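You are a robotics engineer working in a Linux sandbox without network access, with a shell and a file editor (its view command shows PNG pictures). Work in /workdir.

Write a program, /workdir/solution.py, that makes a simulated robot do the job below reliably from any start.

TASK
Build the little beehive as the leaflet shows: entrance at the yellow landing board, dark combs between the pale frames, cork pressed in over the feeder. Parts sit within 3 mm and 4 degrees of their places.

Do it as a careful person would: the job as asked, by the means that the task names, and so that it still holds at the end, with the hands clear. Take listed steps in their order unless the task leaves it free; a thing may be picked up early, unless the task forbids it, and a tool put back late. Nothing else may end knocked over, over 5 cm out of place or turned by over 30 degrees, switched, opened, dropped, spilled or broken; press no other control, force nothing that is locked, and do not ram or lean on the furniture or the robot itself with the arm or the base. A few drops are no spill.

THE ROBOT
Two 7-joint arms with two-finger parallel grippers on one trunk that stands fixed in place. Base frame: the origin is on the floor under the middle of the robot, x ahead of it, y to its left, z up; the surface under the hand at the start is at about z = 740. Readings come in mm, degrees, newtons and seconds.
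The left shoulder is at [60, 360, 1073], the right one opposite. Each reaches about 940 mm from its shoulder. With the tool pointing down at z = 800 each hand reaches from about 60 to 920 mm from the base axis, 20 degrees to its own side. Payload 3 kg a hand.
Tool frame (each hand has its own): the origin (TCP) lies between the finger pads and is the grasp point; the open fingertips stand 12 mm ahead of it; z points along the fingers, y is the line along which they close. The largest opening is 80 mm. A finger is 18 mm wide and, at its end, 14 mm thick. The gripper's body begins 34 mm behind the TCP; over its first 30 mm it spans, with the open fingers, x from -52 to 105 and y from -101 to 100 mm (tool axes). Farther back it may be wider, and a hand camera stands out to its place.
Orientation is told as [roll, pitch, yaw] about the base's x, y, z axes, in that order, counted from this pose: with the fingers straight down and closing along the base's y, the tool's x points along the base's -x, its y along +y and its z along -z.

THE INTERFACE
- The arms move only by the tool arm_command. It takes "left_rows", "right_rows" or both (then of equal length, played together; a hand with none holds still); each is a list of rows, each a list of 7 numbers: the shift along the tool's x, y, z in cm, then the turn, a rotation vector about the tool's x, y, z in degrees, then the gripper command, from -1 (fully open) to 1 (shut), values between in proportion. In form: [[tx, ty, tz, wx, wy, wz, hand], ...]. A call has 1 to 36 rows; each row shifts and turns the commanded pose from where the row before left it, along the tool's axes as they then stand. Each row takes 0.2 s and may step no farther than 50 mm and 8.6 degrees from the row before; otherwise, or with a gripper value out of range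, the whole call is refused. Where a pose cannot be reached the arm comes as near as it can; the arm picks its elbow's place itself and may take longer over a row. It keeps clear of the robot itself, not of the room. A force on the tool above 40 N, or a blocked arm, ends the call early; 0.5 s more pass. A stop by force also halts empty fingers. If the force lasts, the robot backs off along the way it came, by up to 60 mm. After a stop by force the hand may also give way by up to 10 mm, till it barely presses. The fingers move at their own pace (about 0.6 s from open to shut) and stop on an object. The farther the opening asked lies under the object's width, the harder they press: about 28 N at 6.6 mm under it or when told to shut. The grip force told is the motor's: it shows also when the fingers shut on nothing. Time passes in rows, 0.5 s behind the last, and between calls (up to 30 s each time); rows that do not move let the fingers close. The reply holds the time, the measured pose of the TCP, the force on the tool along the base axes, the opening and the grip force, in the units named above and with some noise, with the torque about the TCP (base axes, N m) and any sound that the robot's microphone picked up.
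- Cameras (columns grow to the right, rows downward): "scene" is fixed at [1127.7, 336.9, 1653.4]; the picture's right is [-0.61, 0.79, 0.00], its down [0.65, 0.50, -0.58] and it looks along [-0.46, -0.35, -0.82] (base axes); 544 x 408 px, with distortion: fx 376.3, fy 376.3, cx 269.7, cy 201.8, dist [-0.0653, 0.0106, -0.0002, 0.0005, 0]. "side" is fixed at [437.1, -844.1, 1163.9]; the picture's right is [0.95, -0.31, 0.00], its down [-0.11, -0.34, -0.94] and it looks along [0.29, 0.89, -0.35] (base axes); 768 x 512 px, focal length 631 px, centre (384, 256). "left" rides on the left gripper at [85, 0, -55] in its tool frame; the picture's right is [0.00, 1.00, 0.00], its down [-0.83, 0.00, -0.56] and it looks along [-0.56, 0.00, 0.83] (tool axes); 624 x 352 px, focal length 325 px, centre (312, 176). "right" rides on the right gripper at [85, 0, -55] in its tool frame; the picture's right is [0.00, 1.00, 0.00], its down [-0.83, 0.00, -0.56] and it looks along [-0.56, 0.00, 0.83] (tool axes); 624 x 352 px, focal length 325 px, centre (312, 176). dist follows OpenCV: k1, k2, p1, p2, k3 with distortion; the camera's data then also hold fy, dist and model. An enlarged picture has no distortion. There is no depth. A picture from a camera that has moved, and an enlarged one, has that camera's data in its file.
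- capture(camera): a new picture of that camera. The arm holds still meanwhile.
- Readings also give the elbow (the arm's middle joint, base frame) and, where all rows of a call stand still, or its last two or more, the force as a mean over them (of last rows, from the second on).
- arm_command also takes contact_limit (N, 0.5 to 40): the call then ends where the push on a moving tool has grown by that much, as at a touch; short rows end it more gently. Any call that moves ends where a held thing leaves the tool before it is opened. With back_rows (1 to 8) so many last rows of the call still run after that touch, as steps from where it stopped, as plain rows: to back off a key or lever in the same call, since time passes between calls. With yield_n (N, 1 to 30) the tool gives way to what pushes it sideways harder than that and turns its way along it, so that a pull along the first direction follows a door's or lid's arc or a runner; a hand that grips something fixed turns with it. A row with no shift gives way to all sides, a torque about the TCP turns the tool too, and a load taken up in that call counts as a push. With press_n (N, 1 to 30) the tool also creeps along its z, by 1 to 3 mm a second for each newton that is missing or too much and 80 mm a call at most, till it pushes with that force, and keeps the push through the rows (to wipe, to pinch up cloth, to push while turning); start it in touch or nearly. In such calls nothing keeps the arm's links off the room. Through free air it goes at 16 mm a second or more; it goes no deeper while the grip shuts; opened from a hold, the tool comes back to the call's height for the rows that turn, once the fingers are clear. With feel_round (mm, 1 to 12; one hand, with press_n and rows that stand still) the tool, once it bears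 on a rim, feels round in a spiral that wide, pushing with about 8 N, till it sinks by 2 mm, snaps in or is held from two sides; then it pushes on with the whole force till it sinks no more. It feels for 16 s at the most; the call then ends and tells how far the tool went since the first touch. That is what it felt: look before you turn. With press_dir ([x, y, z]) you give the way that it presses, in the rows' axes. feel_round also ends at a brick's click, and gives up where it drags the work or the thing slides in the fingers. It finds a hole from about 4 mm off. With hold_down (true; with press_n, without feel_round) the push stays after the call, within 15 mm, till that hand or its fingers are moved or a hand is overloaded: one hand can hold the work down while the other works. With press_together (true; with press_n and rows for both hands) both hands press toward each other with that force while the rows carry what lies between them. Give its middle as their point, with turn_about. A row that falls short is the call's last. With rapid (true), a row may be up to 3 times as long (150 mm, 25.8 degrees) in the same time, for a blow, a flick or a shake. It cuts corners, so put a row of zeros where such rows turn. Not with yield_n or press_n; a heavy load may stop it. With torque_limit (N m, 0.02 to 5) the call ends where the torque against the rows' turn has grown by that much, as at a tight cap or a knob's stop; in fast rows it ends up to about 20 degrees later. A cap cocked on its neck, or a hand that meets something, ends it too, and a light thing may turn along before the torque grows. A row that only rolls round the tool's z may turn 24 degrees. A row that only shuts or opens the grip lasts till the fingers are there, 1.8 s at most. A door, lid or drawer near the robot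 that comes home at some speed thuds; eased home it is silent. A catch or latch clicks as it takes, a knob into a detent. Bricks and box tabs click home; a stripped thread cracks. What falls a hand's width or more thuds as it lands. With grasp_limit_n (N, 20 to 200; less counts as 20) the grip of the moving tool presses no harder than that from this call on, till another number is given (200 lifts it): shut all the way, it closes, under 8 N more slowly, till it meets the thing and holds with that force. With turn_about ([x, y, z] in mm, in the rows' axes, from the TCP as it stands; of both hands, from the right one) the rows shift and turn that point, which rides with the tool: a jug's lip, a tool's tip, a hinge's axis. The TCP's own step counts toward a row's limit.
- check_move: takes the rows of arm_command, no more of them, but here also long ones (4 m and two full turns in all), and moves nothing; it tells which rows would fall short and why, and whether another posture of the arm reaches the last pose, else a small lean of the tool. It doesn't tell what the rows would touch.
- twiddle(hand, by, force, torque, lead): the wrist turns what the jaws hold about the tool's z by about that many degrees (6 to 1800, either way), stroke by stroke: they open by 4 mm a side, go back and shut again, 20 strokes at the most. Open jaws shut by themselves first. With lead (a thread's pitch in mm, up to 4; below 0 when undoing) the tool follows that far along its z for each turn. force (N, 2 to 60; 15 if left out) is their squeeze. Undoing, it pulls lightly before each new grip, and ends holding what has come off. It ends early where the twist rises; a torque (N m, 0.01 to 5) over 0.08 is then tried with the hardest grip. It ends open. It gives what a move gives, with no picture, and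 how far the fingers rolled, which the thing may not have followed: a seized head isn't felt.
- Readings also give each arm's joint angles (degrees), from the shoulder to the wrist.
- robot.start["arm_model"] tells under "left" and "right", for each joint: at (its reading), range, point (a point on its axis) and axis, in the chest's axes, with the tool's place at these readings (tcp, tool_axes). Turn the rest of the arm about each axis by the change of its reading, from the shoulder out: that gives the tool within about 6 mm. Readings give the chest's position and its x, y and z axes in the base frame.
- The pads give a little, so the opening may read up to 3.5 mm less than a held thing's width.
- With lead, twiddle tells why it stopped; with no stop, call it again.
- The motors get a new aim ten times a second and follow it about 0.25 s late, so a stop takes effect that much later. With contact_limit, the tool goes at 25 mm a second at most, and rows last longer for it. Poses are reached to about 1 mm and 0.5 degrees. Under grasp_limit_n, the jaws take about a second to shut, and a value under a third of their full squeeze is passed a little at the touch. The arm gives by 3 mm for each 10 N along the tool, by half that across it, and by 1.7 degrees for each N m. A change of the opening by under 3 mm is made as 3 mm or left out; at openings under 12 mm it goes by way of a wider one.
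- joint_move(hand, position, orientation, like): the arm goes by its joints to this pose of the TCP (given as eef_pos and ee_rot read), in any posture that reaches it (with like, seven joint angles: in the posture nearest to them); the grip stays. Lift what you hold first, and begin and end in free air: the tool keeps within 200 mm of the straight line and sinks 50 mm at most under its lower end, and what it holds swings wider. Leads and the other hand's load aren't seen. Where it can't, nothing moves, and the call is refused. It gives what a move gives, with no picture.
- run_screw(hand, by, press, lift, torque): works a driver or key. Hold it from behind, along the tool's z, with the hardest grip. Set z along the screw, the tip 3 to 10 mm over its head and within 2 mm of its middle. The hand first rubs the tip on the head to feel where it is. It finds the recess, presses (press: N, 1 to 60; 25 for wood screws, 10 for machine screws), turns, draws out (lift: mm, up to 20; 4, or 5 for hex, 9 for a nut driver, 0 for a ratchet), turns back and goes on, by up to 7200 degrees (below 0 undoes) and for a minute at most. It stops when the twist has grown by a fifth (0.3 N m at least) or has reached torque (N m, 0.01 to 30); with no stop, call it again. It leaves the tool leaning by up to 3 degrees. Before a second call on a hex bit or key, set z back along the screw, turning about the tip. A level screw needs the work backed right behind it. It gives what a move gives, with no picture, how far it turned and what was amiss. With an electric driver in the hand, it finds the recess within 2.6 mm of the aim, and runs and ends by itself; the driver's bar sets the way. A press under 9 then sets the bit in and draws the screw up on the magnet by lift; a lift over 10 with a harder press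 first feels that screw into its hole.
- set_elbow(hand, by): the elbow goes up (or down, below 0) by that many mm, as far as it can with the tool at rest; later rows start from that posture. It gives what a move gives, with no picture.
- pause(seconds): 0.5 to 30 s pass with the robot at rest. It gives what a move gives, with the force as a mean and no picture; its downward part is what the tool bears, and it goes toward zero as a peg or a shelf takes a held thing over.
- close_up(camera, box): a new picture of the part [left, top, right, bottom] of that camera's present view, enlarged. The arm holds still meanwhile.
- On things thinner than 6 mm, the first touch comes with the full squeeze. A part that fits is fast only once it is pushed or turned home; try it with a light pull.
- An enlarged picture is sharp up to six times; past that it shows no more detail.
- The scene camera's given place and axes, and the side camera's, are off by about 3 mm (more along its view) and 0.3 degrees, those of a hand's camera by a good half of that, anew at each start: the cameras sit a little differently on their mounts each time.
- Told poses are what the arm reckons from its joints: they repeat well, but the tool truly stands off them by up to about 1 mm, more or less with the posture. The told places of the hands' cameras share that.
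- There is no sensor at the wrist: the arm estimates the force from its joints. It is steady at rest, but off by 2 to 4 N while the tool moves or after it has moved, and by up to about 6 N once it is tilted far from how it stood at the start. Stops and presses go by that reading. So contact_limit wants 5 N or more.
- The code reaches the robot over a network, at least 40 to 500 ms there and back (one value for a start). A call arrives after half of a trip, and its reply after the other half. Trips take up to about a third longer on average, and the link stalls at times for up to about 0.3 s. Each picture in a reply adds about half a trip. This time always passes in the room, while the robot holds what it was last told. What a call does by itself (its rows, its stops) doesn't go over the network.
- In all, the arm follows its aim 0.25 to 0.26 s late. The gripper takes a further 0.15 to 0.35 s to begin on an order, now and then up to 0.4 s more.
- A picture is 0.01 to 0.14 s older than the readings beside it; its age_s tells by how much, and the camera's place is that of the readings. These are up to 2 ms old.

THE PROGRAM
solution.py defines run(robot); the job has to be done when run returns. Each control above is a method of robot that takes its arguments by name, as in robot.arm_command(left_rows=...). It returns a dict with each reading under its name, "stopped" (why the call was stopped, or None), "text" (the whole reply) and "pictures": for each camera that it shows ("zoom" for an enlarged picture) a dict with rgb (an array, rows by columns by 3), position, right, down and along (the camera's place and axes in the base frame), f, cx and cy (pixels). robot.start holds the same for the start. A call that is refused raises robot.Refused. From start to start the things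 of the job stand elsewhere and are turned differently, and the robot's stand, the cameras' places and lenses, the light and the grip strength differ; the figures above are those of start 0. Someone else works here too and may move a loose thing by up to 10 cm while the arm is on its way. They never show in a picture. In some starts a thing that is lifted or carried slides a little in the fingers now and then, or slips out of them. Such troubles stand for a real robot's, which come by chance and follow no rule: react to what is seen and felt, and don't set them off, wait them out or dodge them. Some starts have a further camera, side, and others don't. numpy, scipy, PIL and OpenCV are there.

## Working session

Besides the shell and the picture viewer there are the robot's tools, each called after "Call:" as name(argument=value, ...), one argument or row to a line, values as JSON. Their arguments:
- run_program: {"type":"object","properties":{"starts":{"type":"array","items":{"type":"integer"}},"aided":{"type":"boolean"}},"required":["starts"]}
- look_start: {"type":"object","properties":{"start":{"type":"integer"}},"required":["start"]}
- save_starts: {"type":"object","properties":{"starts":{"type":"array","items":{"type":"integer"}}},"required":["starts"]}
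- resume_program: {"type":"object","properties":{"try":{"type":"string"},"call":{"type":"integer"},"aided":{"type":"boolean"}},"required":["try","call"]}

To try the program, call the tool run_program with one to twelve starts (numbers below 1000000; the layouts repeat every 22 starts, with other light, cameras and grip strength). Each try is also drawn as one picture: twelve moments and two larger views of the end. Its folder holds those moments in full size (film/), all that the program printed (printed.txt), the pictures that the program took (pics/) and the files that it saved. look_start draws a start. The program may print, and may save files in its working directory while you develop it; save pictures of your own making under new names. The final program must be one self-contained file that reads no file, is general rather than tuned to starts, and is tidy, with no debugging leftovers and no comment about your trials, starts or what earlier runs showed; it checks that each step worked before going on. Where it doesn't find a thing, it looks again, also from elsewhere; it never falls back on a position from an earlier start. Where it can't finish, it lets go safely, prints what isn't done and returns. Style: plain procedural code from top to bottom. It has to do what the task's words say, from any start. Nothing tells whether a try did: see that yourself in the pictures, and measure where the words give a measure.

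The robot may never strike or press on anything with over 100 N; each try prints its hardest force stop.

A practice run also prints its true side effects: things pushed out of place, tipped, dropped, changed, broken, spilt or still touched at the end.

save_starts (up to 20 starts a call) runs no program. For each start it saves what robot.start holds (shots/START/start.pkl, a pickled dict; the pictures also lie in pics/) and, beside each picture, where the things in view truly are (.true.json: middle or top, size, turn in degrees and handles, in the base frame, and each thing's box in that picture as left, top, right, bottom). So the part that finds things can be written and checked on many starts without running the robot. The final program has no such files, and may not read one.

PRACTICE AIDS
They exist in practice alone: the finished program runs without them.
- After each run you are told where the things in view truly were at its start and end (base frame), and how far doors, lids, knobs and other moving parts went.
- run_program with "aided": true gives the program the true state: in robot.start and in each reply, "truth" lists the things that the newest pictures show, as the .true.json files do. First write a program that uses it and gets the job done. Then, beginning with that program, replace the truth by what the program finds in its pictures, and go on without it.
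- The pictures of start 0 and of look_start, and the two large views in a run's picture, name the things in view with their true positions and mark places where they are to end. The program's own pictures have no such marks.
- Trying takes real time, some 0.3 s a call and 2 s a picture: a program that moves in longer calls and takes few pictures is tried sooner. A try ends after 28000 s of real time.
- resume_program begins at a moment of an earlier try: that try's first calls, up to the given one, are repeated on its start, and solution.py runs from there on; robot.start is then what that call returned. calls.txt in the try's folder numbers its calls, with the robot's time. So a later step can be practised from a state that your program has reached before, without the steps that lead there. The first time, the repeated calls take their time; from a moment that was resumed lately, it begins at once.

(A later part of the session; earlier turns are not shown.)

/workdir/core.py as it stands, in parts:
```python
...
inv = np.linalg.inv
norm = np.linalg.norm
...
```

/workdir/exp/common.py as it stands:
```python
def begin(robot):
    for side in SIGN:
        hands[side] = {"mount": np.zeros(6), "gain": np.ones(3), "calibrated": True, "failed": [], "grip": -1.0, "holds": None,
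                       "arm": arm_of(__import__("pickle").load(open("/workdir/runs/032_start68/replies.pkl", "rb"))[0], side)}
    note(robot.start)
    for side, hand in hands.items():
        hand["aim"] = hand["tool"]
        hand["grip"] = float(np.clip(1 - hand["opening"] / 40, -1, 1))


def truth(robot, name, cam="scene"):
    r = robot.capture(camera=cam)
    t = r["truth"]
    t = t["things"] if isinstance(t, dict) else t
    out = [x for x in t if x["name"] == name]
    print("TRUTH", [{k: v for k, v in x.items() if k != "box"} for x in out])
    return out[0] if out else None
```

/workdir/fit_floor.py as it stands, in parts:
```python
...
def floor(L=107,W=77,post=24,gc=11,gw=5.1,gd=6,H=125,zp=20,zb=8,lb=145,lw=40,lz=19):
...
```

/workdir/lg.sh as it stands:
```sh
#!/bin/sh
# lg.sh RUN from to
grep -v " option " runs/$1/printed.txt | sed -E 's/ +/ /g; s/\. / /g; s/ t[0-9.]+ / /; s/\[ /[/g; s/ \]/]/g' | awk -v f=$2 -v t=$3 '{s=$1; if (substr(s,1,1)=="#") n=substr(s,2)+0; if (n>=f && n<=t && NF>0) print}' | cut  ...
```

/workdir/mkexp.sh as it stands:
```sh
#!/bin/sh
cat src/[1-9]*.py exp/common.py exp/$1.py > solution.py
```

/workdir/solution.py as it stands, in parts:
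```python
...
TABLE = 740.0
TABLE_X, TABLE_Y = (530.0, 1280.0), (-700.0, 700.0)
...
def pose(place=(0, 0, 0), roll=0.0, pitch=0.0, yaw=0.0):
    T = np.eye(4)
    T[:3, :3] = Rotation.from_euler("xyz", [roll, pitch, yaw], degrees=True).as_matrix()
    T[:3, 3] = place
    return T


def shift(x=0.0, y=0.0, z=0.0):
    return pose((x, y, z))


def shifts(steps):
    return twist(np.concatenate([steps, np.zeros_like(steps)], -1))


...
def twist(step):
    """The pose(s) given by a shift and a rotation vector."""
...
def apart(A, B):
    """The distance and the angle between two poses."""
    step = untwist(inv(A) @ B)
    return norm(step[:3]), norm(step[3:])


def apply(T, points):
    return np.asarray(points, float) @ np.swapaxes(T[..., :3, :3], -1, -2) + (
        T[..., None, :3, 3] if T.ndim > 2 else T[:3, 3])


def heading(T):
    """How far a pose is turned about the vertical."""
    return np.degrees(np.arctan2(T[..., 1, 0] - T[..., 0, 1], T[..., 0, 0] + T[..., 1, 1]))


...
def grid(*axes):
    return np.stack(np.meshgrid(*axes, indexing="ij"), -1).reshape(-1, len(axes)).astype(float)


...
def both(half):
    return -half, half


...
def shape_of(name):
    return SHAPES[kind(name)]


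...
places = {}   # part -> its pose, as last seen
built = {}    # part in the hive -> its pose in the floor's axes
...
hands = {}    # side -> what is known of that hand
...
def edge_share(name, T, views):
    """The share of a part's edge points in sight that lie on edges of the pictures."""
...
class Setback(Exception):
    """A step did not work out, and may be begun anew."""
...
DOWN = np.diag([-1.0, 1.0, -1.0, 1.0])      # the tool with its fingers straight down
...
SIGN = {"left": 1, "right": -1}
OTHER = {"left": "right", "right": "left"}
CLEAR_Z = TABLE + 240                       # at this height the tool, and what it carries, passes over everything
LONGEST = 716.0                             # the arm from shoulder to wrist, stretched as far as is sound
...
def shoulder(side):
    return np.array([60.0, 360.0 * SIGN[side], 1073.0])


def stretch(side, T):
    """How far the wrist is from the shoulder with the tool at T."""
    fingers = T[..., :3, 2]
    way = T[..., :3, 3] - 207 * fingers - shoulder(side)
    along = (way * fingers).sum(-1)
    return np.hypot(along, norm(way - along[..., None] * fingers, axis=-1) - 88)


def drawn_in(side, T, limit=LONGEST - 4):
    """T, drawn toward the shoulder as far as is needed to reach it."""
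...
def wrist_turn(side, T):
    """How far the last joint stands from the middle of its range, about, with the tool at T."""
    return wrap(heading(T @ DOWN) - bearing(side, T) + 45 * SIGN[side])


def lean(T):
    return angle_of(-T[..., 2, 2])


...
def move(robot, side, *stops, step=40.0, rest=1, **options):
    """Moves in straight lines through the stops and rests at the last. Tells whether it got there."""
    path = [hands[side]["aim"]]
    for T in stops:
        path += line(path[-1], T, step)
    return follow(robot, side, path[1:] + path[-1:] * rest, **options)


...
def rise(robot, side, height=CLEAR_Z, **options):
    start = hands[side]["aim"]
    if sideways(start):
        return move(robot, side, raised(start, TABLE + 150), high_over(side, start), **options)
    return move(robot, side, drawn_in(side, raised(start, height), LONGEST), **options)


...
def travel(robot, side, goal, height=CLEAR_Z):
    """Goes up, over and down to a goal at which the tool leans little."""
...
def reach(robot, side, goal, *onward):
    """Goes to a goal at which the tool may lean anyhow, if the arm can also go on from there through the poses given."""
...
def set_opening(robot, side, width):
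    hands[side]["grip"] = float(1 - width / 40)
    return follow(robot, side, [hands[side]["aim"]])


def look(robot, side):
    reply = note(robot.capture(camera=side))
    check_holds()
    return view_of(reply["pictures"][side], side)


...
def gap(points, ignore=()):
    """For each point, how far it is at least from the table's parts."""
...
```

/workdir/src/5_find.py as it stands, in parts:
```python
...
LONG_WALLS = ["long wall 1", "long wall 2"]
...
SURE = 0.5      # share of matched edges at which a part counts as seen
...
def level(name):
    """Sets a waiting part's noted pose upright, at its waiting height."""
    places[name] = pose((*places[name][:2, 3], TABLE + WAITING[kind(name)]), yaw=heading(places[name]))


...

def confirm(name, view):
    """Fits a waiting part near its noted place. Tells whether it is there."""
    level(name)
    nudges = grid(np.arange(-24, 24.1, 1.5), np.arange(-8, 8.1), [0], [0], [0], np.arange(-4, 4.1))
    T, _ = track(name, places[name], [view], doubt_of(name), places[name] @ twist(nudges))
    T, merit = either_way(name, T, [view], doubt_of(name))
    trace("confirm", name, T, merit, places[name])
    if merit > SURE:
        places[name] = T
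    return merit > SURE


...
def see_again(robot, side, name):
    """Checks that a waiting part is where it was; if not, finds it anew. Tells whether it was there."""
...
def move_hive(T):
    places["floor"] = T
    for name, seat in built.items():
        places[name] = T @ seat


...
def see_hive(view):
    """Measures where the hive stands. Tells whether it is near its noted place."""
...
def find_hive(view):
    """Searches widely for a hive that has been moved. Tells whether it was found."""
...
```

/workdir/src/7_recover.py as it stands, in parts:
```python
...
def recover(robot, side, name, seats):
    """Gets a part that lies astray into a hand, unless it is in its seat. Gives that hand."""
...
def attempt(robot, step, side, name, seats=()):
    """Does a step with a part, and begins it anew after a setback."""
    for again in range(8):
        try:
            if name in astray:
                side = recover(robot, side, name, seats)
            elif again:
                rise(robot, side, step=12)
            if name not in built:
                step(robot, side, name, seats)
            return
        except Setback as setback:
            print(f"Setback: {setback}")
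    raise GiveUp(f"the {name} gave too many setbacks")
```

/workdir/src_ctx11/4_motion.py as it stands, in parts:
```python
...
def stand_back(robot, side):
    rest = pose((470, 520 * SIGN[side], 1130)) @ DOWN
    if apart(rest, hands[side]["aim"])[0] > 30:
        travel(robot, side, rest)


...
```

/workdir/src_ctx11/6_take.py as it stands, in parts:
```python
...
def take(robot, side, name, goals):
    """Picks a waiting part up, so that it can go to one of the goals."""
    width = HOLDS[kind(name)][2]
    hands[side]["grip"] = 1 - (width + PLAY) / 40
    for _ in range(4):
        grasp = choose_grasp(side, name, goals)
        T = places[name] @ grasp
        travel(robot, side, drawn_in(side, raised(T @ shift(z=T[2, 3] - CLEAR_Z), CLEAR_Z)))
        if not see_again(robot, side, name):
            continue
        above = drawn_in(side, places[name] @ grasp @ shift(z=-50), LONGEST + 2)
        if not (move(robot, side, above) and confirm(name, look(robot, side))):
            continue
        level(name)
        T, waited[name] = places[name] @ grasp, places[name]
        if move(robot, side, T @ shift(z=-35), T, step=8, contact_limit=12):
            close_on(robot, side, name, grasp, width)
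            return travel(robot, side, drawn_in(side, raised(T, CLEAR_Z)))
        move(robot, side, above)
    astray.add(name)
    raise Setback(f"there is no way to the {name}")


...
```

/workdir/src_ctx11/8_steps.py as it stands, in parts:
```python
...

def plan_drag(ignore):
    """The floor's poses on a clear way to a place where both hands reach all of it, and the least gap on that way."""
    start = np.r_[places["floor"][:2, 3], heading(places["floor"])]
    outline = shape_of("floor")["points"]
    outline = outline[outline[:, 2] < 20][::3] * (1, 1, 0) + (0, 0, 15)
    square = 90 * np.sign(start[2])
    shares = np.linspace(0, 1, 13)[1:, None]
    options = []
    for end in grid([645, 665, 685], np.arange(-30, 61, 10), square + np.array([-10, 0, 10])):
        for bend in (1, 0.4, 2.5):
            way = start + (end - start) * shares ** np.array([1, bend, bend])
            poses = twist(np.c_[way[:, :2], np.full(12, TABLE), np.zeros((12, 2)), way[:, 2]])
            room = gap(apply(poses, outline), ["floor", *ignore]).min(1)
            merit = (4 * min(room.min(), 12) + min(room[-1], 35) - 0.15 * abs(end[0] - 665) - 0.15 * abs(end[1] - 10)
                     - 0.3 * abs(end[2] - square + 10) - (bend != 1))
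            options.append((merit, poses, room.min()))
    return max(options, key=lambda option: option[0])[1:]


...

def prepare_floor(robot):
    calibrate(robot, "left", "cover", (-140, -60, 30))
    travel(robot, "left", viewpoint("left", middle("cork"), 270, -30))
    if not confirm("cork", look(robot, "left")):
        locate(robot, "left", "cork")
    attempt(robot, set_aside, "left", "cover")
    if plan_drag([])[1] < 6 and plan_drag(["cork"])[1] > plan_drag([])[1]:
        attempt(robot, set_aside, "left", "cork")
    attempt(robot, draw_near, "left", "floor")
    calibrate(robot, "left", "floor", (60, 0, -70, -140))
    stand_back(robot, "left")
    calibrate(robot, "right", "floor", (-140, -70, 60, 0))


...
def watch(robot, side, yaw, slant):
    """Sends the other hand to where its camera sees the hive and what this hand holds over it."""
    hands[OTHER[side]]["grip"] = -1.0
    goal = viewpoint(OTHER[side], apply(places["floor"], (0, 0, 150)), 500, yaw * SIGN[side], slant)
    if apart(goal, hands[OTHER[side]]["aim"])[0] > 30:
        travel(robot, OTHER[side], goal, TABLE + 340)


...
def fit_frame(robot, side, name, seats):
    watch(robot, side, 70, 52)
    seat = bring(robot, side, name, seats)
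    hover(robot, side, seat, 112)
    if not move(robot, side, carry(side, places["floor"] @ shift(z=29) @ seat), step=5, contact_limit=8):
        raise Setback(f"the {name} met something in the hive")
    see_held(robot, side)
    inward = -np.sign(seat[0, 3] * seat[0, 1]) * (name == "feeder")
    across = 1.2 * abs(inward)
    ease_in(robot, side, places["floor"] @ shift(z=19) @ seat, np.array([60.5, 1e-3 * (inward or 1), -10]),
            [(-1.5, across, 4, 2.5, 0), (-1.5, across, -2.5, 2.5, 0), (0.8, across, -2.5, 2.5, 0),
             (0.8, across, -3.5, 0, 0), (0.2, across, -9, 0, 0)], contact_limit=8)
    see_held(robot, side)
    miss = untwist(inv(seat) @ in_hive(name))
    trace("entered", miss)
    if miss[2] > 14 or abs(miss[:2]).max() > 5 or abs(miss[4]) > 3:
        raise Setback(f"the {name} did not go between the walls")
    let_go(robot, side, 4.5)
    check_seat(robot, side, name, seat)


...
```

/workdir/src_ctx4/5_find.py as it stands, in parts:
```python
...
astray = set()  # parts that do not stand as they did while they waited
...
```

```bash
cd /workdir && for r in 049_start93 049_start94; do grep -E "confirm cover|Setback|RECOVER|STEP cover|locate" runs/$r/printed.txt | sed -E 's/ +/ /g' | cut -c1-170; echo; done; sh lg.sh 049_start92 20 75 | cut -c1-170
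```

```text
#16 confirm cover [656.8 -8.5 739.9 -0. 0. -87.8] 0.58 [656.9 -8. 740. 0. 0. -87.1]
#18 STEP cover
#20 confirm cover [657.5 -8.6 740. -0. -0. -87.1] 0.90 [657.3 -8.6 740. 0. 0. -87.1]
#22 confirm cover [657.6 -7.6 739.9 -0. -0. -87.8] 0.67 [657.5 -8.6 740. 0. 0. -87.1]
#301 STEP cover
#304 confirm cover [760.6 539. 740. -0. -0. -89.1] 0.62 [761.2 540. 740. 0. 0. -90. ]
#306 confirm cover [760.8 538.8 740. -0. -0. -89.1] 0.29 [760.6 539. 740. 0. 0. -89.1]
#308 confirm cover [760.6 539. 740. -0. -0. -89.1] 0.77 [760.6 539. 740. 0. 0. -89.1]
#310 confirm cover [760.7 539. 740.1 -0. -0. -89.1] 0.29 [760.6 539. 740. 0. 0. -89.1]
#312 confirm cover [760.5 538.8 740. -0. -0. -89.1] 0.72 [760.6 539. 740. 0. 0. -89.1]
#314 confirm cover [760.9 538.9 740. -0. -0. -89.1] 0.27 [760.5 538.8 740. 0. 0. -89.1]
#316 confirm cover [760.6 539. 740. -0. -0. -89.1] 0.66 [760.5 538.8 740. 0. 0. -89.1]
#318 confirm cover [760.8 538.9 740. -0. -0. -89.1] 0.32 [760.6 539. 740. 0. 0. -89.1]
Setback: there is no way to the cover
#318 RECOVER cover
#326 locate cover [760.4 539.2 741.4 -0.1 0.1 -89.1] 0.91 

#16 confirm cover [668.2 13.2 740. 0. -0. -90.2] 0.86 [667.9 13.4 740. 0. 0. -90.2]
#18 STEP cover
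#20 confirm cover [669. 14.2 740. -0. -0. -90.2] 0.90 [669.1 14.2 740. 0. 0. -90.2]
#22 confirm cover [669.1 14.3 739.9 -0. 0. -90.5] 0.70 [669. 14.2 740. 0. 0. -90.2]
#301 STEP cover
#304 confirm cover [761. 559.8 740. -0. -0. -90. ] 0.62 [761. 559.6 740. 0. 0. -90.2]
#306 confirm cover [753.5 563.5 740. 0. -0. -89.5] 0.17 [761. 559.8 740. 0. 0. -90. ]
#308 confirm cover [758.4 563.8 740. -0. 0. -89.9] 0.16 [761. 559.8 740. 0. 0. -90. ]
#310 confirm cover [701.9 563.6 740. -0. -0. -89.6] 0.74 [702. 563.6 740. 0. 0. -89.7]
#312 confirm cover [701.8 563.1 739.9 0. -0. -89.7] 0.25 [701.9 563.6 740. 0. 0. -89.6]
#314 confirm cover [701.7 563.6 740. -0. 0. -89.7] 0.80 [701.9 563.6 740. 0. 0. -89.6]
#316 confirm cover [701.8 563.2 739.9 0. 0. -89.7] 0.13 [701.7 563.6 740. 0. 0. -89.7]
Setback: there is no way to the cover
#316 RECOVER cover
#324 locate cover [701.8 563.4 740.1 -0.3 -0.1 -89.7] 0.92 
Setback: the cover slipped out of the fingers
#341 locate cover [702.2 562.8 740.4 0. 0.1 -90. ] 0.92 
Setback: the roof slipped out of the fingers
#415 RECOVER roof
#423 locate roof [ 862.9 -288.2 739.1 0. 0. -92.1] 0.95 
Setback: the roof slipped out of the fingers
#435 RECOVER roof
#443 locate roof [ 866.9 -255.6 739.4 -0.1 -0.1 70.8] 0.93 

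#20 confirm cover [639.1 12.7 740 -0 0 -96] 0.91 [638.7 13.2 740 0 0 -96]
 #21 l n9 [639.3 12.9 815.7 0 0 -95.9] err [0.2 0.2 -0.2 -0 -0 -0.1] F [-1.2 -2 2.2] w 42.0 
#22 confirm cover [638.7 12.5 739.9 0 0 -96] 0.75 [639.1 12.7 740 0 0 -96]
 #23 l n8 [638.8 12.4 765.3 0 0 -96] err [-0.1 0.1 0.2 -0 -0 -0] F [0.9 -0.8 2.2] w 42.0 
 #24 l n1 [638.6 12.4 765.4 0 0.1 -96] err [-0.1 -0.1 0.1 0 0.1 -0] F [1 0.5 2] w 26.0 
 #25 l n4 [639.2 13.4 793.3 0 0.1 -95.9] err [1 0.4 0.2 0 0.1 -0.1] F [0 -1.6 -0.8] w 26.0 
 #26 l n9 [639.1 12.8 980.6 0 0 -95.9] err [0.4 0.3 -0.6 0 0 -0.1] F [0 -2.5 -2] w 26.0 
 #27 l n27 [760.3 560.2 790.6 0.3 0 -89.9] err [0.2 0.3 -0.1 -0.3 0 -0.1] F [0.7 -0.6 -1.7] w 26.0 
 #28 l n10 [760.3 560.4 765.5 0 0.1 -89.9] err [0.4 0.3 -1 0 0.1 -0.1] F [-1.1 -0.3 2.2] w 26.0 
 #29 l n1 [760 560.4 765.4 0.1 0.1 -89.9] err [0.4 0 -0.9 -0.1 0.1 -0.1] F [0.7 1.1 0.7] w 38.0 
 #30 l n4 [760.2 560.2 794.9 0.1 0.1 -89.9] err [0.2 0.2 -0.4 -0.1 0.1 -0.1] F [0.4 -0.5 -0.2] w 38.0 
#30 STEP floor
 #31 l n26 [775.2 102.3 991.1 0 0.1 12.2] err [0.2 -0.4 0.5 0 0.1 -0.2] F [0.7 -0.2 -0.4] w 50.0 
#32 confirm floor [860.6 20.7 739.9 0 0 -78] 0.94 [858.7 23.5 740 0 0 -78]
 #33 l n7 [777.7 100.2 901.5 0 0.1 12.2] err [-0.4 -0 0.5 0 0.1 -0.2] F [0.4 -0.2 0.4] w 50.0 
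#34 confirm floor [860.8 20.6 739.9 0 0 -78] 0.96 [860.6 20.7 740 0 0 -78]
 #35 l n8 [777.6 100.3 852 0 0.1 12.2] err [-0.2 0.3 0 0 0.1 -0.2] F [-1.4 0.7 2] w 50.0 
 #36 l n1 [777.4 100.4 852 0.1 0.1 11.8] err [0 0.4 0 -0.1 0.1 0.2] F [-1.6 -0.3 2.3] w 24.0 
 #37 l n25 [618.5 125.3 851.3 0.1 0.4 -10.2] err [-0.9 0.6 0.7 -0.1 0.4 0.2] F [0.9 0.3 0.1] w 24.0 
 #38 l n1 [618.4 125.2 852.7 0.2 -0.1 -10.3] err [-0.8 0.5 -0.7 -0.2 -0.1 0.3] F [0.5 -0.5 -0.1] w 50.0 
 #39 l n8 [618.1 125.3 901.5 0.2 -0.1 -10.3] err [-0.5 0.6 0.5 -0.2 -0.1 0.3] F [-1.5 -0.4 -0.7] w 50.0 
 #40 l n20 [653.9 14.2 1021.8 0 3 59.9] err [-0.6 -0.1 0.5 -0 0 0.1] F [-0.5 -0.7 -0.8] w 50.0 
 #42 l n16 [557.8 39.8 1049.4 -0.1 -11.1 -0.3] err [-0.7 0.5 0.1 0.2 -0.1 0.3] F [1 -1.9 0.2] w 50.0 
 #44 l n17 [658.8 67.2 1022.8 -0.1 3 -70.1] err [-0.1 0.6 -0.5 0.1 0 0.1] F [0.9 -1.9 0.5] w 50.0 
 #46 l n17 [752.7 111.2 1049 0.1 -10.9 -140] err [-0.2 -0.8 0.4 -0.1 0.1 0] F [0.1 0 1.1] w 50.0 
#47 confirm floor [667.4 20.8 739.9 0 0 -100.2] 0.84 [664.9 20.6 740 0 0 -100.2]
#47 calibrate left floor [667.5 20.5 740 0 0 -100] [-0.62 0.58 -0.48 -0.11 -0.03 -0.29] [0.86 0.82 0.87 0.85]
 #48 l n25 [470.2 520 1130.1 -0.1 0.1 -0.1] err [-0.2 0 -0.1 0.1 0.1 0.1] F [1.7 -0.7 1.7] w 50.0 
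 #49 r n24 [693.4 19.8 1021.3 0 3.2 139.8] err [0.2 0.3 1.1 -0 0.2 0.2] F [-1 -0.4 -1.7] w 80.0 
 #51 r n17 [632.4 -65.2 1049.3 0 -11 69.8] err [0.1 0.4 0 0 0 0.2] F [-0.8 0.4 -2.1] w 80.0 
 #53 r n24 [656 64.9 1021.9 -0 3 -59.9] err [0.1 0.1 0.5 0 0 -0.1] F [-0.7 -0.1 -1.9] w 80.0 
 #55 r n16 [559.3 39.3 1049 -0 -10.9 -0.1] err [0.4 0.1 0.3 0 0.1 0.1] F [0.9 -1.1 -1.4] w 80.0 
#56 confirm floor [667.7 19.8 739.8 0 -0 -100.3] 0.80 [667.5 20.5 740 0 0 -100]
#56 calibrate right floor [666.4 20.2 740 -0 0 -100.3] [-0.08 0.15 -1.34 0.12 0.08 0.11] [0.86 0.84 0.9 0.81]
#56 STEP long wall 2
 #57 r n13 [365.4 -120.1 1146 0.1 -34.7 24.8] err [0.2 0.1 -0.2 0 0.3 0.2] F [-0.6 -0.4 -3.7] w 80.0 
#57 grasp long wall 2 3.69 [0 3.5 -20 180 0 180]
 #58 l n19 [806 309.4 979.5 -0.6 -0.1 96.1] err [-0.2 -0.2 0.5 -0.1 -0 -0.1] F [-0.6 1.9 0.6] w 32.0 
#59 confirm long wall 2 [812.3 308.3 855 -0.5 0 96.3] 0.93 [810.9 309.9 855 0 0 96]
 #60 l n7 [809.3 308.6 885.5 -0.6 -0.1 96] err [-0.6 -0.8 -0.5 0.1 -0.1 0.3] F [0.2 -0.1 0.3] w 32.0 
#61 confirm long wall 2 [812.4 308.1 855.1 -0.2 -0 96.2] 0.86 [812.3 308.3 855 0 0 96.3]
 #62 l n8 [809.6 308.3 834.8 0 -0.2 96] err [-0.5 -0.7 0.2 0 -0.2 0.2] F [0.9 0.3 4.2] w 32.0 
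 #63 l n1 [809.5 308.4 834.9 -0 -0.2 96.1] err [-0.6 -0.7 0.1 0 -0.2 0.1] F [0.8 0.2 4.1] w 15.8 
 #64 l n4 [809.4 308.6 862.8 0 -0.2 96] err [-0.8 -0.6 0.2 0 -0.2 0.2] F [-0.6 -0.3 -1.6] w 15.8 
 #65 l n7 [809.1 308.3 967.5 -0 -0.2 96.1] err [-0.6 -0.3 12.5 0 -0.2 0.1] F [-1.2 -0.6 -0.8] w 0.0 stopped in row 5 (left hand): the held thing left the tool; the comman
Setback: the long wall 2 slipped out of the fingers
#65 RECOVER long wall 2
 #66 l n2 [808.7 308.2 979.8 -0 -0.2 96.1] err [0.1 0.4 0.2 0 -0 -0] F [-0.2 0.1 0.1] w 0.0 
 #67 r n16 [469 -520.4 1130.1 -0.1 0.1 -0.1] err [1 -0.4 -0.1 0.1 0.1 0.1] F [-0.5 0.9 -1.6] w 80.0 
 #68 l n35 [804.7 382 1084.8 0.1 -2.9 -130.3] err [-0.3 0.1 -0.6 -0.1 0.1 0.3] F [2.1 0 0.8] w 80.0 
 #70 l n18 [776.8 325.9 1100.1 -0 11.2 -49.9] err [-0.4 -0.3 -1 0 0.2 -0.1] F [2.8 2.3 1.5] w 80.0 
 #72 l n20 [694.1 227.8 1068.6 0 -10.9 34.9] err [-0.2 -0.1 -1.1 0 0.1 0.1] F [1.4 -1 1.1] w 80.0 
#73 neighbour long wall 1 [864.1 314.2 855.2 -0.5 -0 96.4] 0.83 False
#73 neighbour entrance wall [709 297 855 0.3 0.1 -83.9] 0.92 False
#73 neighbour vent wall [760.7 302.7 855.1 0.2 0 -83.7] 0.74 False
#73 locate long wall 2 [812.5 307.8 855.2 -0.4 -0.1 96.1] 0.81 
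#73 proper 33.04 [0 3.5 -20 180 0 180] [0 0 0 0 0 0.] 16.00 0.00
 #74 l n1 [694.3 228 1090.9 -0.1 -11 34.9] err [-0.4 -0 -0.8 0.1 -0 0.1] F [-0.4 0.1 -0.1] w 31.8 
 #75 l n0 [808.7 307.2 1090.2 -0.1 -0.2 95.8] err [0.1 0 -0.2 -0.3 -0.1 0.3] F [-0.8 0.7 1.2] w 31.8 
#75 joints [18.5 44.3 -26.9 53.6 18.2 85.5 93] [19.03 44.07 -27.61 54.2 18.73 85.04 92.94]
```

```bash
cd /workdir && for r in 049_start89 049_start92 049_start93 049_start94; do echo == $r; grep -v " option " runs/$r/printed.txt | sed -E 's/ +/ /g; s/\. / /g; s/ t[0-9.]+ / /; s/\[ /[/g; s/ \]/]/g' | awk '/STEP feeder/{on=1} /STEP cover/{on=0} on' | grep -B2 -A1 " entered " | grep -v measure | grep -v " hive " | cut -c1-190; grep -v " option " runs/$r/printed.txt | sed -E 's/ +/ /g; s/\. / /g; s/ t[0-9.]+ / /; s/\[ /[/g; s/ \]/]/g' | awk '/STEP feeder/{on=1} /STEP cover/{on=0} on' | grep -E " r n(1[0-9]|2[0-9]) .* 8[67][0-9]\.?[0-9]? " | cut -c1-190; done
```

```text
== 049_start89
#195 entered [0.91 -0.81 10.04 -0.06 -0.5 0.01]
 #196 r n1 [655.3 -61.7 868.7 0.1 0.7 -9.7] err [0.3 -0.1 0.3 -0.1 0 -0.1] F [-1.6 0 2.2] w 27.4 
--
#223 entered [0.69 0.35 10.26 -0.06 0.28 -0.39]
 #224 r n1 [665.9 -0.9 868.2 0.1 -0.1 -10.1] err [0.3 -0.3 0.6 -0.1 -0.2 0.3] F [-0.8 -0.6 3.2] w 19.2 
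--
#251 entered [0.87 -0.04 9.18 -0.01 0.49 0.08]
 #252 r n1 [672.7 30.7 867.8 0 0.3 -9.6] err [-0.5 -0.2 0.6 0.1 0.1 -0] F [-1.9 0.8 2.4] w 19.2 
--
#280 entered [0.38 0.15 11.78 -0.09 0.35 -0.12]
 #281 r n1 [660.9 -32.7 868.8 0.1 -0.1 -9.8] err [-0.2 0.3 -1.2 -0.1 -0.3 0] F [-0.8 1.9 7.1] w 19.9 
--
#308 entered [1.69 -0.14 10.09 0.09 0.49 0.01]
 #309 r n1 [675.6 62.3 867.6 -0.1 0.6 -9.7] err [1.5 0.2 0.5 0.1 -0.3 -0.1] F [-1.9 2.2 3.7] w 20.1 
 #193 r n23 [655.2 -61.7 868.6 0.1 0.7 -9.7] err [0.4 -0.1 0.4 -0.1 0 -0.1] F [-1.8 0.8 2.5] w 22.3 
 #221 r n23 [665.8 -0.9 868 0.1 -0.1 -10.1] err [0.4 -0.3 0.8 -0.1 -0.2 0.3] F [-0.8 -0.6 2.6] w 15.1 
 #249 r n23 [672.7 30.7 867.8 0 0.3 -9.6] err [-0.5 -0.2 0.6 0.1 0.1 -0] F [-0.7 1 3] w 15.1 
 #278 r n23 [660.4 -33.6 868.7 0.1 -0.1 -9.8] err [0.1 -0.6 -1.1 -0.1 -0.3 0] F [-0.5 1.5 6.9] w 15.1 
 #306 r n23 [675.6 62.3 867.5 -0.1 0.6 -9.7] err [1.5 0.2 0.6 0.1 -0.3 -0.1] F [-1.2 -0.8 2.7] w 15.1 
== 049_start92
#207 entered [0.31 0.86 9.38 0.17 0.53 0.05]
 #208 r n1 [655.5 -41.9 872.1 0.2 0.5 -10.2] err [0 -0.1 0.1 -0.2 0.4 -0.1] F [-0.5 -0.9 -0.8] w 27.0 
--
#236 entered [0.78 0.35 5.17 -0.06 3.43 -0.25]
Setback: the comb 1 did not go between the walls
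--
#253 entered [-0.4 0.6 10.56 -0.15 0.11 -0.18]
 #254 r n1 [669.3 19.1 874.5 0.2 3.1 -10.4] err [-1 -0 0 -0.2 -0.2 0.2] F [0.9 0.6 -1.9] w 18.8 
--
#279 entered [0.79 -0.92 9.82 0.09 -0.05 -0.35]
 #280 r n1 [672.7 51.7 867.8 -0.1 0.1 -10.6] err [0.6 0.2 0.7 0.1 -0.3 0.3] F [0.4 -0.9 -1.4] w 19.0 
--
#307 entered [0.61 0.95 11.57 -0.21 0.21 -0.09]
 #308 r n1 [662.5 -11.6 868.5 -0.3 0.4 -10.3] err [-1.3 0.7 -0.5 0.3 0.1 -0] F [0.3 -0.7 -0.6] w 20.0 
--
#336 entered [0.38 0.08 9.75 -0.12 -0.53 -0.19]
 #337 r n1 [678.5 85.3 868.4 -0.1 -0.6 169.6] err [-0.2 0.1 0.1 0.1 -0.1 0.1] F [0.9 0.6 -1.6] w 20.0 
 #205 r n23 [655.4 -41.8 871.9 0.2 0.5 -10.2] err [0.1 -0.1 0.3 -0.2 0.4 -0.1] F [-0.4 -0.9 -1.4] w 22.0 
 #234 r n23 [668.2 19.2 869.5 0.1 0 -10.4] err [-1.3 -0 -1.4 -0.1 -0.1 0.2] F [-0.1 0.8 0.2] w 14.8 
 #251 r n23 [669.3 19.1 874.3 0.2 3.1 -10.4] err [-1 -0 0.2 -0.2 -0.2 0.2] F [0.8 0.5 -2.7] w 14.8 
 #277 r n23 [672.6 52.6 868.7 -0.1 0.1 -10.6] err [0.9 1.1 -0.2 0.1 -0.3 0.3] F [0.6 -1.2 -1.9] w 15.0 
 #305 r n23 [662.6 -11.4 869.2 -0.2 0.4 -10.3] err [-1.3 1 -1.2 0.2 0.1 -0] F [0.8 -0.5 -0.5] w 15.0 
 #334 r n23 [678.5 85.4 868.5 -0.1 -0.6 169.6] err [-0.2 -0 0 0.1 -0.1 0.1] F [0.4 0.7 -1.9] w 15.0 
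== 049_start93
#185 entered [-0.38 -1.52 9.69 0.01 -0.33 0.21]
 #186 r n1 [655.9 -70.9 868.6 -0 0.1 -9.1] err [-0.6 0.2 0.2 0 -0.1 -0.2] F [0.8 0.5 0.5] w 26.5 
--
#214 entered [1.25 -0.47 9.83 -0 -0.81 -0.04]
 #215 r n1 [664.2 -8.6 869.6 0 0.6 -9.4] err [1.1 0.7 0 0 -0.2 0.1] F [-1.3 0.4 1.6] w 19.4 
--
#242 entered [1.3 0.55 10.09 0.02 0.02 -0.18]
 #243 r n1 [669.2 22.3 867.9 0 0.4 -9.5] err [1.1 -0.2 0 0 0 0.2] F [0.5 0.3 1.3] w 19.4 
--
#269 entered [0.02 0.27 10.71 0.1 0.27 -0.35]
 #270 r n1 [659.9 -40.4 870 0.1 0.6 -9.6] err [0.4 0.4 -1.1 -0.1 0 0.3] F [-1.4 -0.6 3.4] w 20.1 
--
#296 entered [0.1 -0.48 10.2 0.1 0.31 0.07]
 #297 r n1 [675.6 53.4 869.1 0.1 0.6 -9.3] err [0.3 -0.3 -0.2 -0.1 0.2 -0.1] F [-1 -0.4 1.2] w 20.1 
 #183 r n23 [655.9 -71 868.4 -0 0.1 -9.1] err [-0.6 0.1 0.4 0 -0.1 -0.2] F [1 0.5 -0.3] w 22.4 
 #212 r n23 [664.2 -8.6 869.5 0 0.6 -9.4] err [1.1 0.7 0.1 0 -0.2 0.1] F [-1.3 0.3 1] w 15.3 
 #240 r n23 [669.2 22.3 867.8 0 0.4 -9.5] err [1.1 -0.2 0.1 0 0 0.2] F [0.6 0.3 0.8] w 15.3 
 #267 r n23 [659.9 -40.5 869.9 0.1 0.7 -9.6] err [0.4 0.3 -1 -0.1 0.1 0.3] F [-1.6 -0.7 2.7] w 15.3 
 #294 r n23 [675.6 53.4 869.1 0.1 0.6 -9.3] err [0.3 -0.3 -0.2 -0.1 0.2 -0.1] F [-1 -0.7 1.2] w 15.3 
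== 049_start94
#187 entered [0.88 1.54 9.89 -0.03 0.33 0.03]
 #188 r n1 [674.5 -60.9 868.6 0 0.3 -9.9] err [-0.7 0.4 -0.1 0 0.1 0] F [0.3 1 1.2] w 27.3 
--
#213 entered [0.07 -0.23 10.2 0.25 0.09 -0.07]
 #214 r n1 [684.7 1.5 869.1 -0.2 0.6 -10.1] err [0 0.4 0.2 0.3 0.1 0.1] F [1.7 1.1 1.2] w 19.2 
--
#242 entered [-0.23 0.51 9.18 -0.39 0.3 0.1]
 #243 r n1 [689.7 32.6 867.4 0.4 0.9 -9.9] err [0.7 0.3 0.4 -0.3 0 -0] F [0.7 1.1 -0.1] w 19.2 
--
#270 entered [0.67 0.38 11.01 0.21 0.42 -0.19]
 #271 r n1 [677.1 -32.1 869.4 0.1 0.5 -10.2] err [0.5 0.1 -1 -0.1 0 0.2] F [0.3 1.9 2.1] w 20.0 
--
#296 entered [1.04 -0.12 9.9 0.11 0.84 0.04]
 #297 r n1 [695 62.2 867.3 -0.1 0.1 -10.1] err [-0.4 -0.1 0.9 0.1 -0 -0.1] F [0.6 1.4 0.2] w 20.0 
 #185 r n23 [674.5 -61 868.5 0 0.3 -9.9] err [-0.8 0.3 0 0 0.1 0] F [0.3 0.9 0.4] w 22.4 
 #211 r n23 [684.7 1.5 868.9 -0.2 0.6 -10.1] err [0 0.4 0.4 0.3 0.1 0.1] F [1.8 1.2 0.6] w 15.1 
 #240 r n23 [689.5 31.7 866.9 0.4 0.9 -9.9] err [0.8 -0.6 0.9 -0.3 0 -0] F [0.4 1.2 0.1] w 15.1 
 #268 r n23 [677.1 -32.3 869.3 -0.2 0.1 -10.2] err [0.5 -0.1 -0.9 0.2 -0.4 0.2] F [-1 0.6 2.4] w 15.1 
 #294 r n23 [694.5 62.6 867.8 -0.1 0.1 -10.1] err [0.2 0.2 0.4 0.1 -0 -0.1] F [0.5 1.6 0.4] w 15.1 
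```

```bash
cd /workdir && cp -r src src_ctx12 && python3 - <<'EOF'
import re
def sub(path, a, b):
    s = open(path).read()
    assert s.count(a) == 1, (path, a, s.count(a))
    open(path, "w").write(s.replace(a, b))

sub("src/5_find.py", '''def confirm(name, view):
    """Fits a waiting part near its noted place. Tells whether it is there."""
''', '''def confirm(name, view, known=False):
    """Fits a waiting part near its noted place. Tells whether it is there: by its edges alone, if it is known by now."""
''')
sub("src/5_find.py", '''    if merit > SURE:
        places[name] = T
    return merit > SURE
''', '''    there = merit > SURE or (known and edge_share(name, T, [view]) > 0.8)
    if there:
        places[name] = T
    return there
''')
sub("src/6_take.py", "confirm(name, look(robot, side))):", "confirm(name, look(robot, side), known=True)):")

s = open("src/8_steps.py").read()
a, b = s.index("def plan_drag"), s.index("def prepare_floor")
s = s[:a] + '''def overreach(floor):
    """By how much a hive at this pose stands too far off for an upright hand, or too near the table's edge."""
    over = {"left": np.r_[grid([0], both(62), [250]), grid(both(96), [0], [252])], "right": grid(both(64), [0], [256])}
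    farthest = max(stretch(side, shifts(apply(floor, points)) @ DOWN).max() for side, points in over.items())
    return max(farthest - LONGEST, TABLE_X[0] + 90 - floor[0, 3])


def plan_drag(ignore):
    """The floor's poses on a clear way to a place where both hands reach all of it, and the least gap on that way."""
    start = np.r_[places["floor"][:2, 3], heading(places["floor"])]
    outline = shape_of("floor")["points"]
    outline = outline[outline[:, 2] < 20][::3] * (1, 1, 0) + (0, 0, 15)
    square = 90 * np.sign(start[2])
    shares = np.linspace(0, 1, 13)[1:, None]
    options = []
    for end in grid([645, 665, 685], np.arange(-30, 61, 10), square + np.array([-10, 0, 10])):
        for bend in (1, 0.4, 2.5):
            way = start + (end - start) * shares ** np.array([1, bend, bend])
            poses = twist(np.c_[way[:, :2], np.full(12, TABLE), np.zeros((12, 2)), way[:, 2]])
            room = gap(apply(poses, outline), ["floor", *built, *ignore]).min(1)
            merit = (4 * min(room.min(), 12) + min(room[-1], 35) - 0.15 * abs(end[0] - 665) - 0.15 * abs(end[1] - 10)
                     - 0.3 * abs(end[2] - square + 10) - (bend != 1) - 5 * max(0, overreach(poses[-1]) + 12))
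            options.append((merit, poses, room.min()))
    return max(options, key=lambda option: option[0])[1:]


def handles():
    """The grasps by which the hive can be drawn, as far as it is built, and how wide it is there."""
    walls = [built[name] for name in LONG_WALLS if name in built]
    if "cover" in built:
        spots, yaws, tilts, width = [built["cover"] @ shift(z=27)], range(0, 360, 90), [0, 10], 26
    elif walls:
        spots, yaws, tilts, width = [seat @ shift(z=4.5) for seat in walls], [0, 180], [0], 9
    else:
        spots, yaws, tilts, width = shifts(grid(both(95), both(65), [112])), both(90), range(0, 50, 10), 24
    return [spot @ pose(pitch=-tilt, yaw=yaw) @ DOWN for spot in spots for yaw, tilt in grid(yaws, tilts)], width


def draw_near(robot, side, name, seats=()):
    """Takes hold of the hive and slides it toward the robot."""
    hand, (ways, width) = hands[side], handles()
    if built:
        watch(robot, OTHER[side], 50, 58)
        view = look(robot, side)
        if not (see_hive(view) or find_hive(view)):
            raise Setback("the hive is not to be seen")
    tools = places[name] @ np.array(ways)
    grasp = ways[np.argmin(lean(tools) + 3 * np.maximum(0, stretch(side, tools @ shift(z=-70)) - 690)
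                           + 0.2 * abs(wrist_turn(side, tools)) + 0.05 * norm(tools[:, :3, 3] - shoulder(side), axis=1))]
    hand["grip"] = 1 - (width + 26) / 40
    travel(robot, side, drawn_in(side, places[name] @ grasp @ shift(z=-140)))
    if not (built or see_again(robot, side, name) and move(robot, side, places[name] @ grasp @ shift(z=-50))
            and confirm(name, look(robot, side), known=True)):
        raise Setback("the floor is not where it was")
    level(name)
    way, T = plan_drag([])[0], places[name] @ grasp
    there = move(robot, side, T @ shift(z=-50), T, step=8, contact_limit=12)
    try:
        if there and set_opening(robot, side, 0) and abs(hand["opening"] - width) < 4:
            hand.update(holds=name, held=inv(grasp))
            move(robot, side, *(way @ grasp), step=9)
    finally:
        hand["holds"] = None
        astray.discard(name)
        level(name)
        move_hive(places[name])
        set_opening(robot, side, width + 26)
        move(robot, side, hand["aim"] @ shift(z=-50), step=15)
    if apart(places[name], way[-1])[0] > 15:
        raise Setback("the floor did not come along")


def keep_in_reach(robot, side):
    """Has the other hand draw the hive back, if it has been moved out of reach."""
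    if overreach(places["floor"]) > 0:
        travel(robot, side, pose((640, 480 * SIGN[side], CLEAR_Z + 30)) @ DOWN)
        attempt(robot, draw_near, OTHER[side], "floor")


''' + s[b:]
open("src/8_steps.py", "w").write(s)

sub("src/8_steps.py", "(0.2, across, -9, 0, 0)]", "(0.2, across, -7, 0, 0)]")
sub("src/8_steps.py", "if miss[2] > 14 or abs(miss[:2]).max() > 5 or abs(miss[4]) > 3:", "if miss[2] > 16 or abs(miss[:2]).max() > 5 or abs(miss[4]) > 2.5:")
sub("src/7_recover.py", '''            if name in astray:
                side = recover(robot, side, name, seats)
            elif again:
                rise(robot, side, step=12)
''', '''            if again and name not in astray:
                rise(robot, side, step=12)
            if seats:
                keep_in_reach(robot, side)
            if name in astray:
                side = recover(robot, side, name, seats)
''')
EOF
sh build.sh; python3 - <<'EOF'
import sys; sys.path.insert(0,'/workdir')
import solution as S, numpy as np
for yaw in (-100,-90,-80):
    print(yaw)
    for x in (645,665,685,700,720):
        print(x, [int(S.overreach(S.pose((x,y,740),yaw=yaw))) for y in (-90,-60,-30,0,30,60,90,120)])
EOF
```

```text
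-100
645 [0, -16, -25, -25, -25, -24, -5, 14]
665 [16, 0, -15, -30, -26, -9, 9, 28]
685 [32, 16, 1, -13, -10, 6, 24, 43]
700 [45, 29, 14, 0, 1, 18, 36, 54]
720 [61, 46, 31, 17, 17, 34, 51, 70]
-90
645 [7, -12, -25, -25, -25, -25, -13, 6]
665 [21, 2, -16, -34, -35, -17, 1, 21]
685 [36, 17, -1, -17, -19, -1, 16, 35]
700 [47, 28, 10, -4, -7, 10, 28, 47]
720 [62, 44, 27, 13, 8, 25, 43, 62]
-80
645 [18, -1, -19, -25, -25, -25, -21, -1]
665 [33, 13, -4, -22, -39, -26, -7, 12]
685 [48, 29, 11, -6, -23, -10, 7, 27]
700 [59, 40, 22, 5, -10, 0, 19, 38]
720 [74, 56, 38, 21, 5, 16, 34, 53]
```

```bash
cd /workdir && cat > exp/away.py <<'EOF'
_steps_attempt = attempt
AWAY = {}


def push_away(robot, offset):
    global plan_drag
    was, keep = places["floor"], plan_drag
    start = np.r_[was[:2, 3], heading(was)]
    way = start + np.array(offset) * np.linspace(0, 1, 13)[1:, None]
    poses = twist(np.c_[way[:, :2], np.full(12, TABLE), np.zeros((12, 2)), way[:, 2]])
    outline = shape_of("floor")["points"]
    outline = outline[outline[:, 2] < 20][::3] * (1, 1, 0) + (0, 0, 15)
    room = gap(apply(poses, outline), ["floor", *built]).min(1)
    poses = poses[np.cumprod(room > 6) > 0]
    print("AWAY", offset, len(poses))
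    plan_drag = lambda ignore: (poses, 50)
    side = "left" if poses[-1][1, 3] > 0 else "right"
    stand_back(robot, OTHER[side])
    draw_near(robot, side, "floor")
    plan_drag = keep
    stand_back(robot, side)
    print("AWAY now", places["floor"][:3, 3], heading(places["floor"]), overreach(places["floor"]))
    move_hive(was)


def attempt(robot, step, side, name, seats=()):
    if seats and len(built) in AWAY:
        push_away(robot, AWAY.pop(len(built)))
    return _steps_attempt(robot, step, side, name, seats)


_plain = _run


def _run(robot):
    k = int(abs(robot.start["left_eef_pos"][0]) * 10) % 2
    AWAY.update([{0: (85, 0, 8), 1: (70, -40, 0), 4: (60, 60, -10), 9: (80, -30, 10), 11: (70, 30, 0)},
                 {0: (50, -70, 0), 2: (80, 30, 12), 7: (75, -20, 0), 10: (65, -45, -8)}][k])
    print("PLAN", AWAY)
    _plain(robot)
EOF
sh mkexp.sh away; python3 -c "import solution"
```

```text
(no output)
```

Call:
run_program(
  starts=[1050,1051,1052],
  aided=true,
)

```text
start 1050: the program ran to its end; ended at 1180 s after 513 calls; force stops 0; side effects: none; picture: runs/062_start1050/film.png
truly, at the start (base frame, mm): hive floor middle [859.0, -12.0, 802.0], turned -80.0 degrees; long wall middle [773.0, 308.0, 802.0], turned 94.0 degrees; long wall middle [825.0, 311.0, 802.0], turned 94.0 degrees; entrance wall middle [673.0, 301.0, 802.0], turned -86.0 degrees; vent wall middle [725.0, 305.0, 802.0], turned -86.0 degrees; foundation frame middle [630.0, -403.0, 794.0], turned -5.0 degrees; comb frame middle [643.0, -254.0, 794.0], turned -5.0 degrees; comb frame middle [648.0, -204.0, 794.0], turned -5.0 degrees; foundation frame middle [634.0, -354.0, 794.0], turned -5.0 degrees; frame feeder middle [639.0, -304.0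, 794.0], turned -5.0 degrees; inner cover middle [652.0, -11.0, 757.0], turned -87.0 degrees; hive roof middle [820.0, -290.0, 780.0], turned -90.0 degrees; cork middle [575.0, 202.0, 752.0], turned -68.0 degrees; slotted stand middle [639.0, -304.0, 754.0], turned -5.0 degrees; slotted stand middle [751.0, 306.0, 754.0], turned -86.0 degrees
truly, at the end (base frame, mm): hive floor middle [669.0, 20.0, 802.0], turned -98.0 degrees; long wall middle [604.0, 9.0, 812.0], turned -98.0 degrees; long wall middle [728.0, -7.0, 812.0], turned 82.0 degrees; entrance wall middle [678.0, 96.0, 812.0], turned -8.0 degrees; vent wall middle [653.0, -95.0, 812.0], turned -7.0 degrees; foundation frame middle [674.0, 64.0, 812.0], turned 173.0 degrees; comb frame middle [667.0, 1.0, 812.0], turned -8.0 degrees; comb frame middle [671.0, 33.0, 812.0], turned -8.0 degrees; foundation frame middle [662.0, -31.0, 812.0], turned -7.0 degrees; frame feeder middle [658.0, -62.0, 812.0], turned -7.0 degrees; inner cover middle [664.0, 0.0, 876.0], turned -98.0 degrees; hive roof middle [666.0, 0.0, 893.0], turned -98.0 degrees; cork middle [656.0, -63.0, 873.0], turned -92.0 degrees
    -0.1    0.1] err [ 1.1  0.5  0.2 -0.  -0.1 -0.1] F [ 1.5  0.6 -0.2] w 27.9 
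The hive is built.

start 1051: the program ran to its end; ended at 1308 s after 546 calls; force stops 0; side effects: none; picture: runs/062_start1051/film.png
truly, at the start (base frame, mm): hive floor middle [875.0, 1.0, 802.0], turned -78.0 degrees; long wall middle [773.0, 293.0, 802.0], turned 78.0 degrees; long wall middle [824.0, 282.0, 802.0], turned 78.0 degrees; entrance wall middle [675.0, 315.0, 802.0], turned -102.0 degrees; vent wall middle [726.0, 304.0, 802.0], turned -102.0 degrees; foundation frame middle [628.0, -394.0, 794.0], turned -1.0 degrees; comb frame middle [632.0, -244.0, 794.0], turned -1.0 degrees; comb frame middle [633.0, -194.0, 794.0], turned -1.0 degrees; foundation frame middle [629.0, -344.0, 794.0], turned -1.0 degrees; frame feeder middle [630.0, -294.0, 794.0], turned -1.0 degrees; inner cover middle [646.0, -12.0, 757.0], turned -79.0 degrees; hive roof middle [823.0, -331.0, 780.0], turned -90.0 degrees; cork middle [656.0, 182.0, 752.0], turned -98.0 degrees; slotted stand middle [630.0, -294.0, 754.0], turned -1.0 degrees; slotted stand middle [751.0, 298.0, 754.0], turned -102.0 degrees
truly, at the end (base frame, mm): hive floor middle [672.0, 25.0, 802.0], turned -100.0 degrees; long wall middle [607.0, 18.0, 812.0], turned -100.0 degrees; long wall middle [731.0, -5.0, 812.0], turned 80.0 degrees; entrance wall middle [686.0, 101.0, 812.0], turned -10.0 degrees; vent wall middle [652.0, -89.0, 812.0], turned -10.0 degrees; foundation frame middle [681.0, 69.0, 812.0], turned -10.0 degrees; comb frame middle [669.0, 6.0, 812.0], turned -11.0 degrees; comb frame middle [675.0, 38.0, 812.0], turned -10.0 degrees; foundation frame middle [663.0, -25.0, 812.0], turned -11.0 degrees; frame feeder middle [658.0, -57.0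, 812.0], turned -11.0 degrees; inner cover middle [668.0, 7.0, 876.0], turned -100.0 degrees; hive roof middle [668.0, 6.0, 893.0], turned -101.0 degrees; cork middle [656.0, -56.0, 873.0], turned -113.0 degrees
1   -0.1    0.2] err [ 0.1  0.  -0.6 -0.1 -0.1 -0.2] F [ 2.7  1.3 -0.1] w 27.9 
The hive is built.

start 1052: the program ran to its end; ended at 1323 s after 521 calls; force stops 0; side effects: none; picture: runs/062_start1052/film.png
truly, at the start (base frame, mm): hive floor middle [857.0, 0.0, 802.0], turned -89.0 degrees; long wall middle [767.0, 312.0, 802.0], turned 88.0 degrees; long wall middle [819.0, 310.0, 802.0], turned 88.0 degrees; entrance wall middle [667.0, 315.0, 802.0], turned -92.0 degrees; vent wall middle [719.0, 313.0, 802.0], turned -92.0 degrees; foundation frame middle [639.0, -375.0, 794.0], turned 2.0 degrees; comb frame middle [634.0, -225.0, 794.0], turned 2.0 degrees; comb frame middle [632.0, -175.0, 794.0], turned 2.0 degrees; foundation frame middle [637.0, -325.0, 794.0], turned 2.0 degrees; frame feeder middle [635.0, -275.0, 794.0], turned 2.0 degrees; inner cover middle [664.0, 2.0, 757.0], turned -78.0 degrees; hive roof middle [812.0, -306.0, 780.0], turned -90.0 degrees; cork middle [593.0, 236.0, 752.0], turned -62.0 degrees; slotted stand middle [635.0, -275.0, 754.0], turned 2.0 degrees; slotted stand middle [745.0, 312.0, 754.0], turned -92.0 degrees
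truly, at the end (base frame, mm): hive floor middle [671.0, 31.0, 802.0], turned -100.0 degrees; long wall middle [605.0, 24.0, 812.0], turned -100.0 degrees; long wall middle [729.0, 2.0, 812.0], turned 80.0 degrees; entrance wall middle [684.0, 107.0, 812.0], turned -10.0 degrees; vent wall middle [650.0, -83.0, 812.0], turned -10.0 degrees; foundation frame middle [679.0, 76.0, 812.0], turned -10.0 degrees; comb frame middle [667.0, 12.0, 812.0], turned -10.0 degrees; comb frame middle [672.0, 44.0, 812.0], turned -10.0 degrees; foundation frame middle [661.0, -19.0, 812.0], turned -10.0 degrees; frame feeder middle [656.0, -51.0, 812.0], turned -10.0 degrees; inner cover middle [665.0, 12.0, 876.0], turned -100.0 degrees; hive roof middle [667.0, 12.0, 893.0], turned -100.0 degrees; cork middle [654.0, -51.0, 873.0], turned -73.0 degrees
    -0.1    0. ] err [-0.6 -0.1  0.6  0.  -0.1  0. ] F [-0.3  1.  -0.9] w 27.7 
The hive is built.
```

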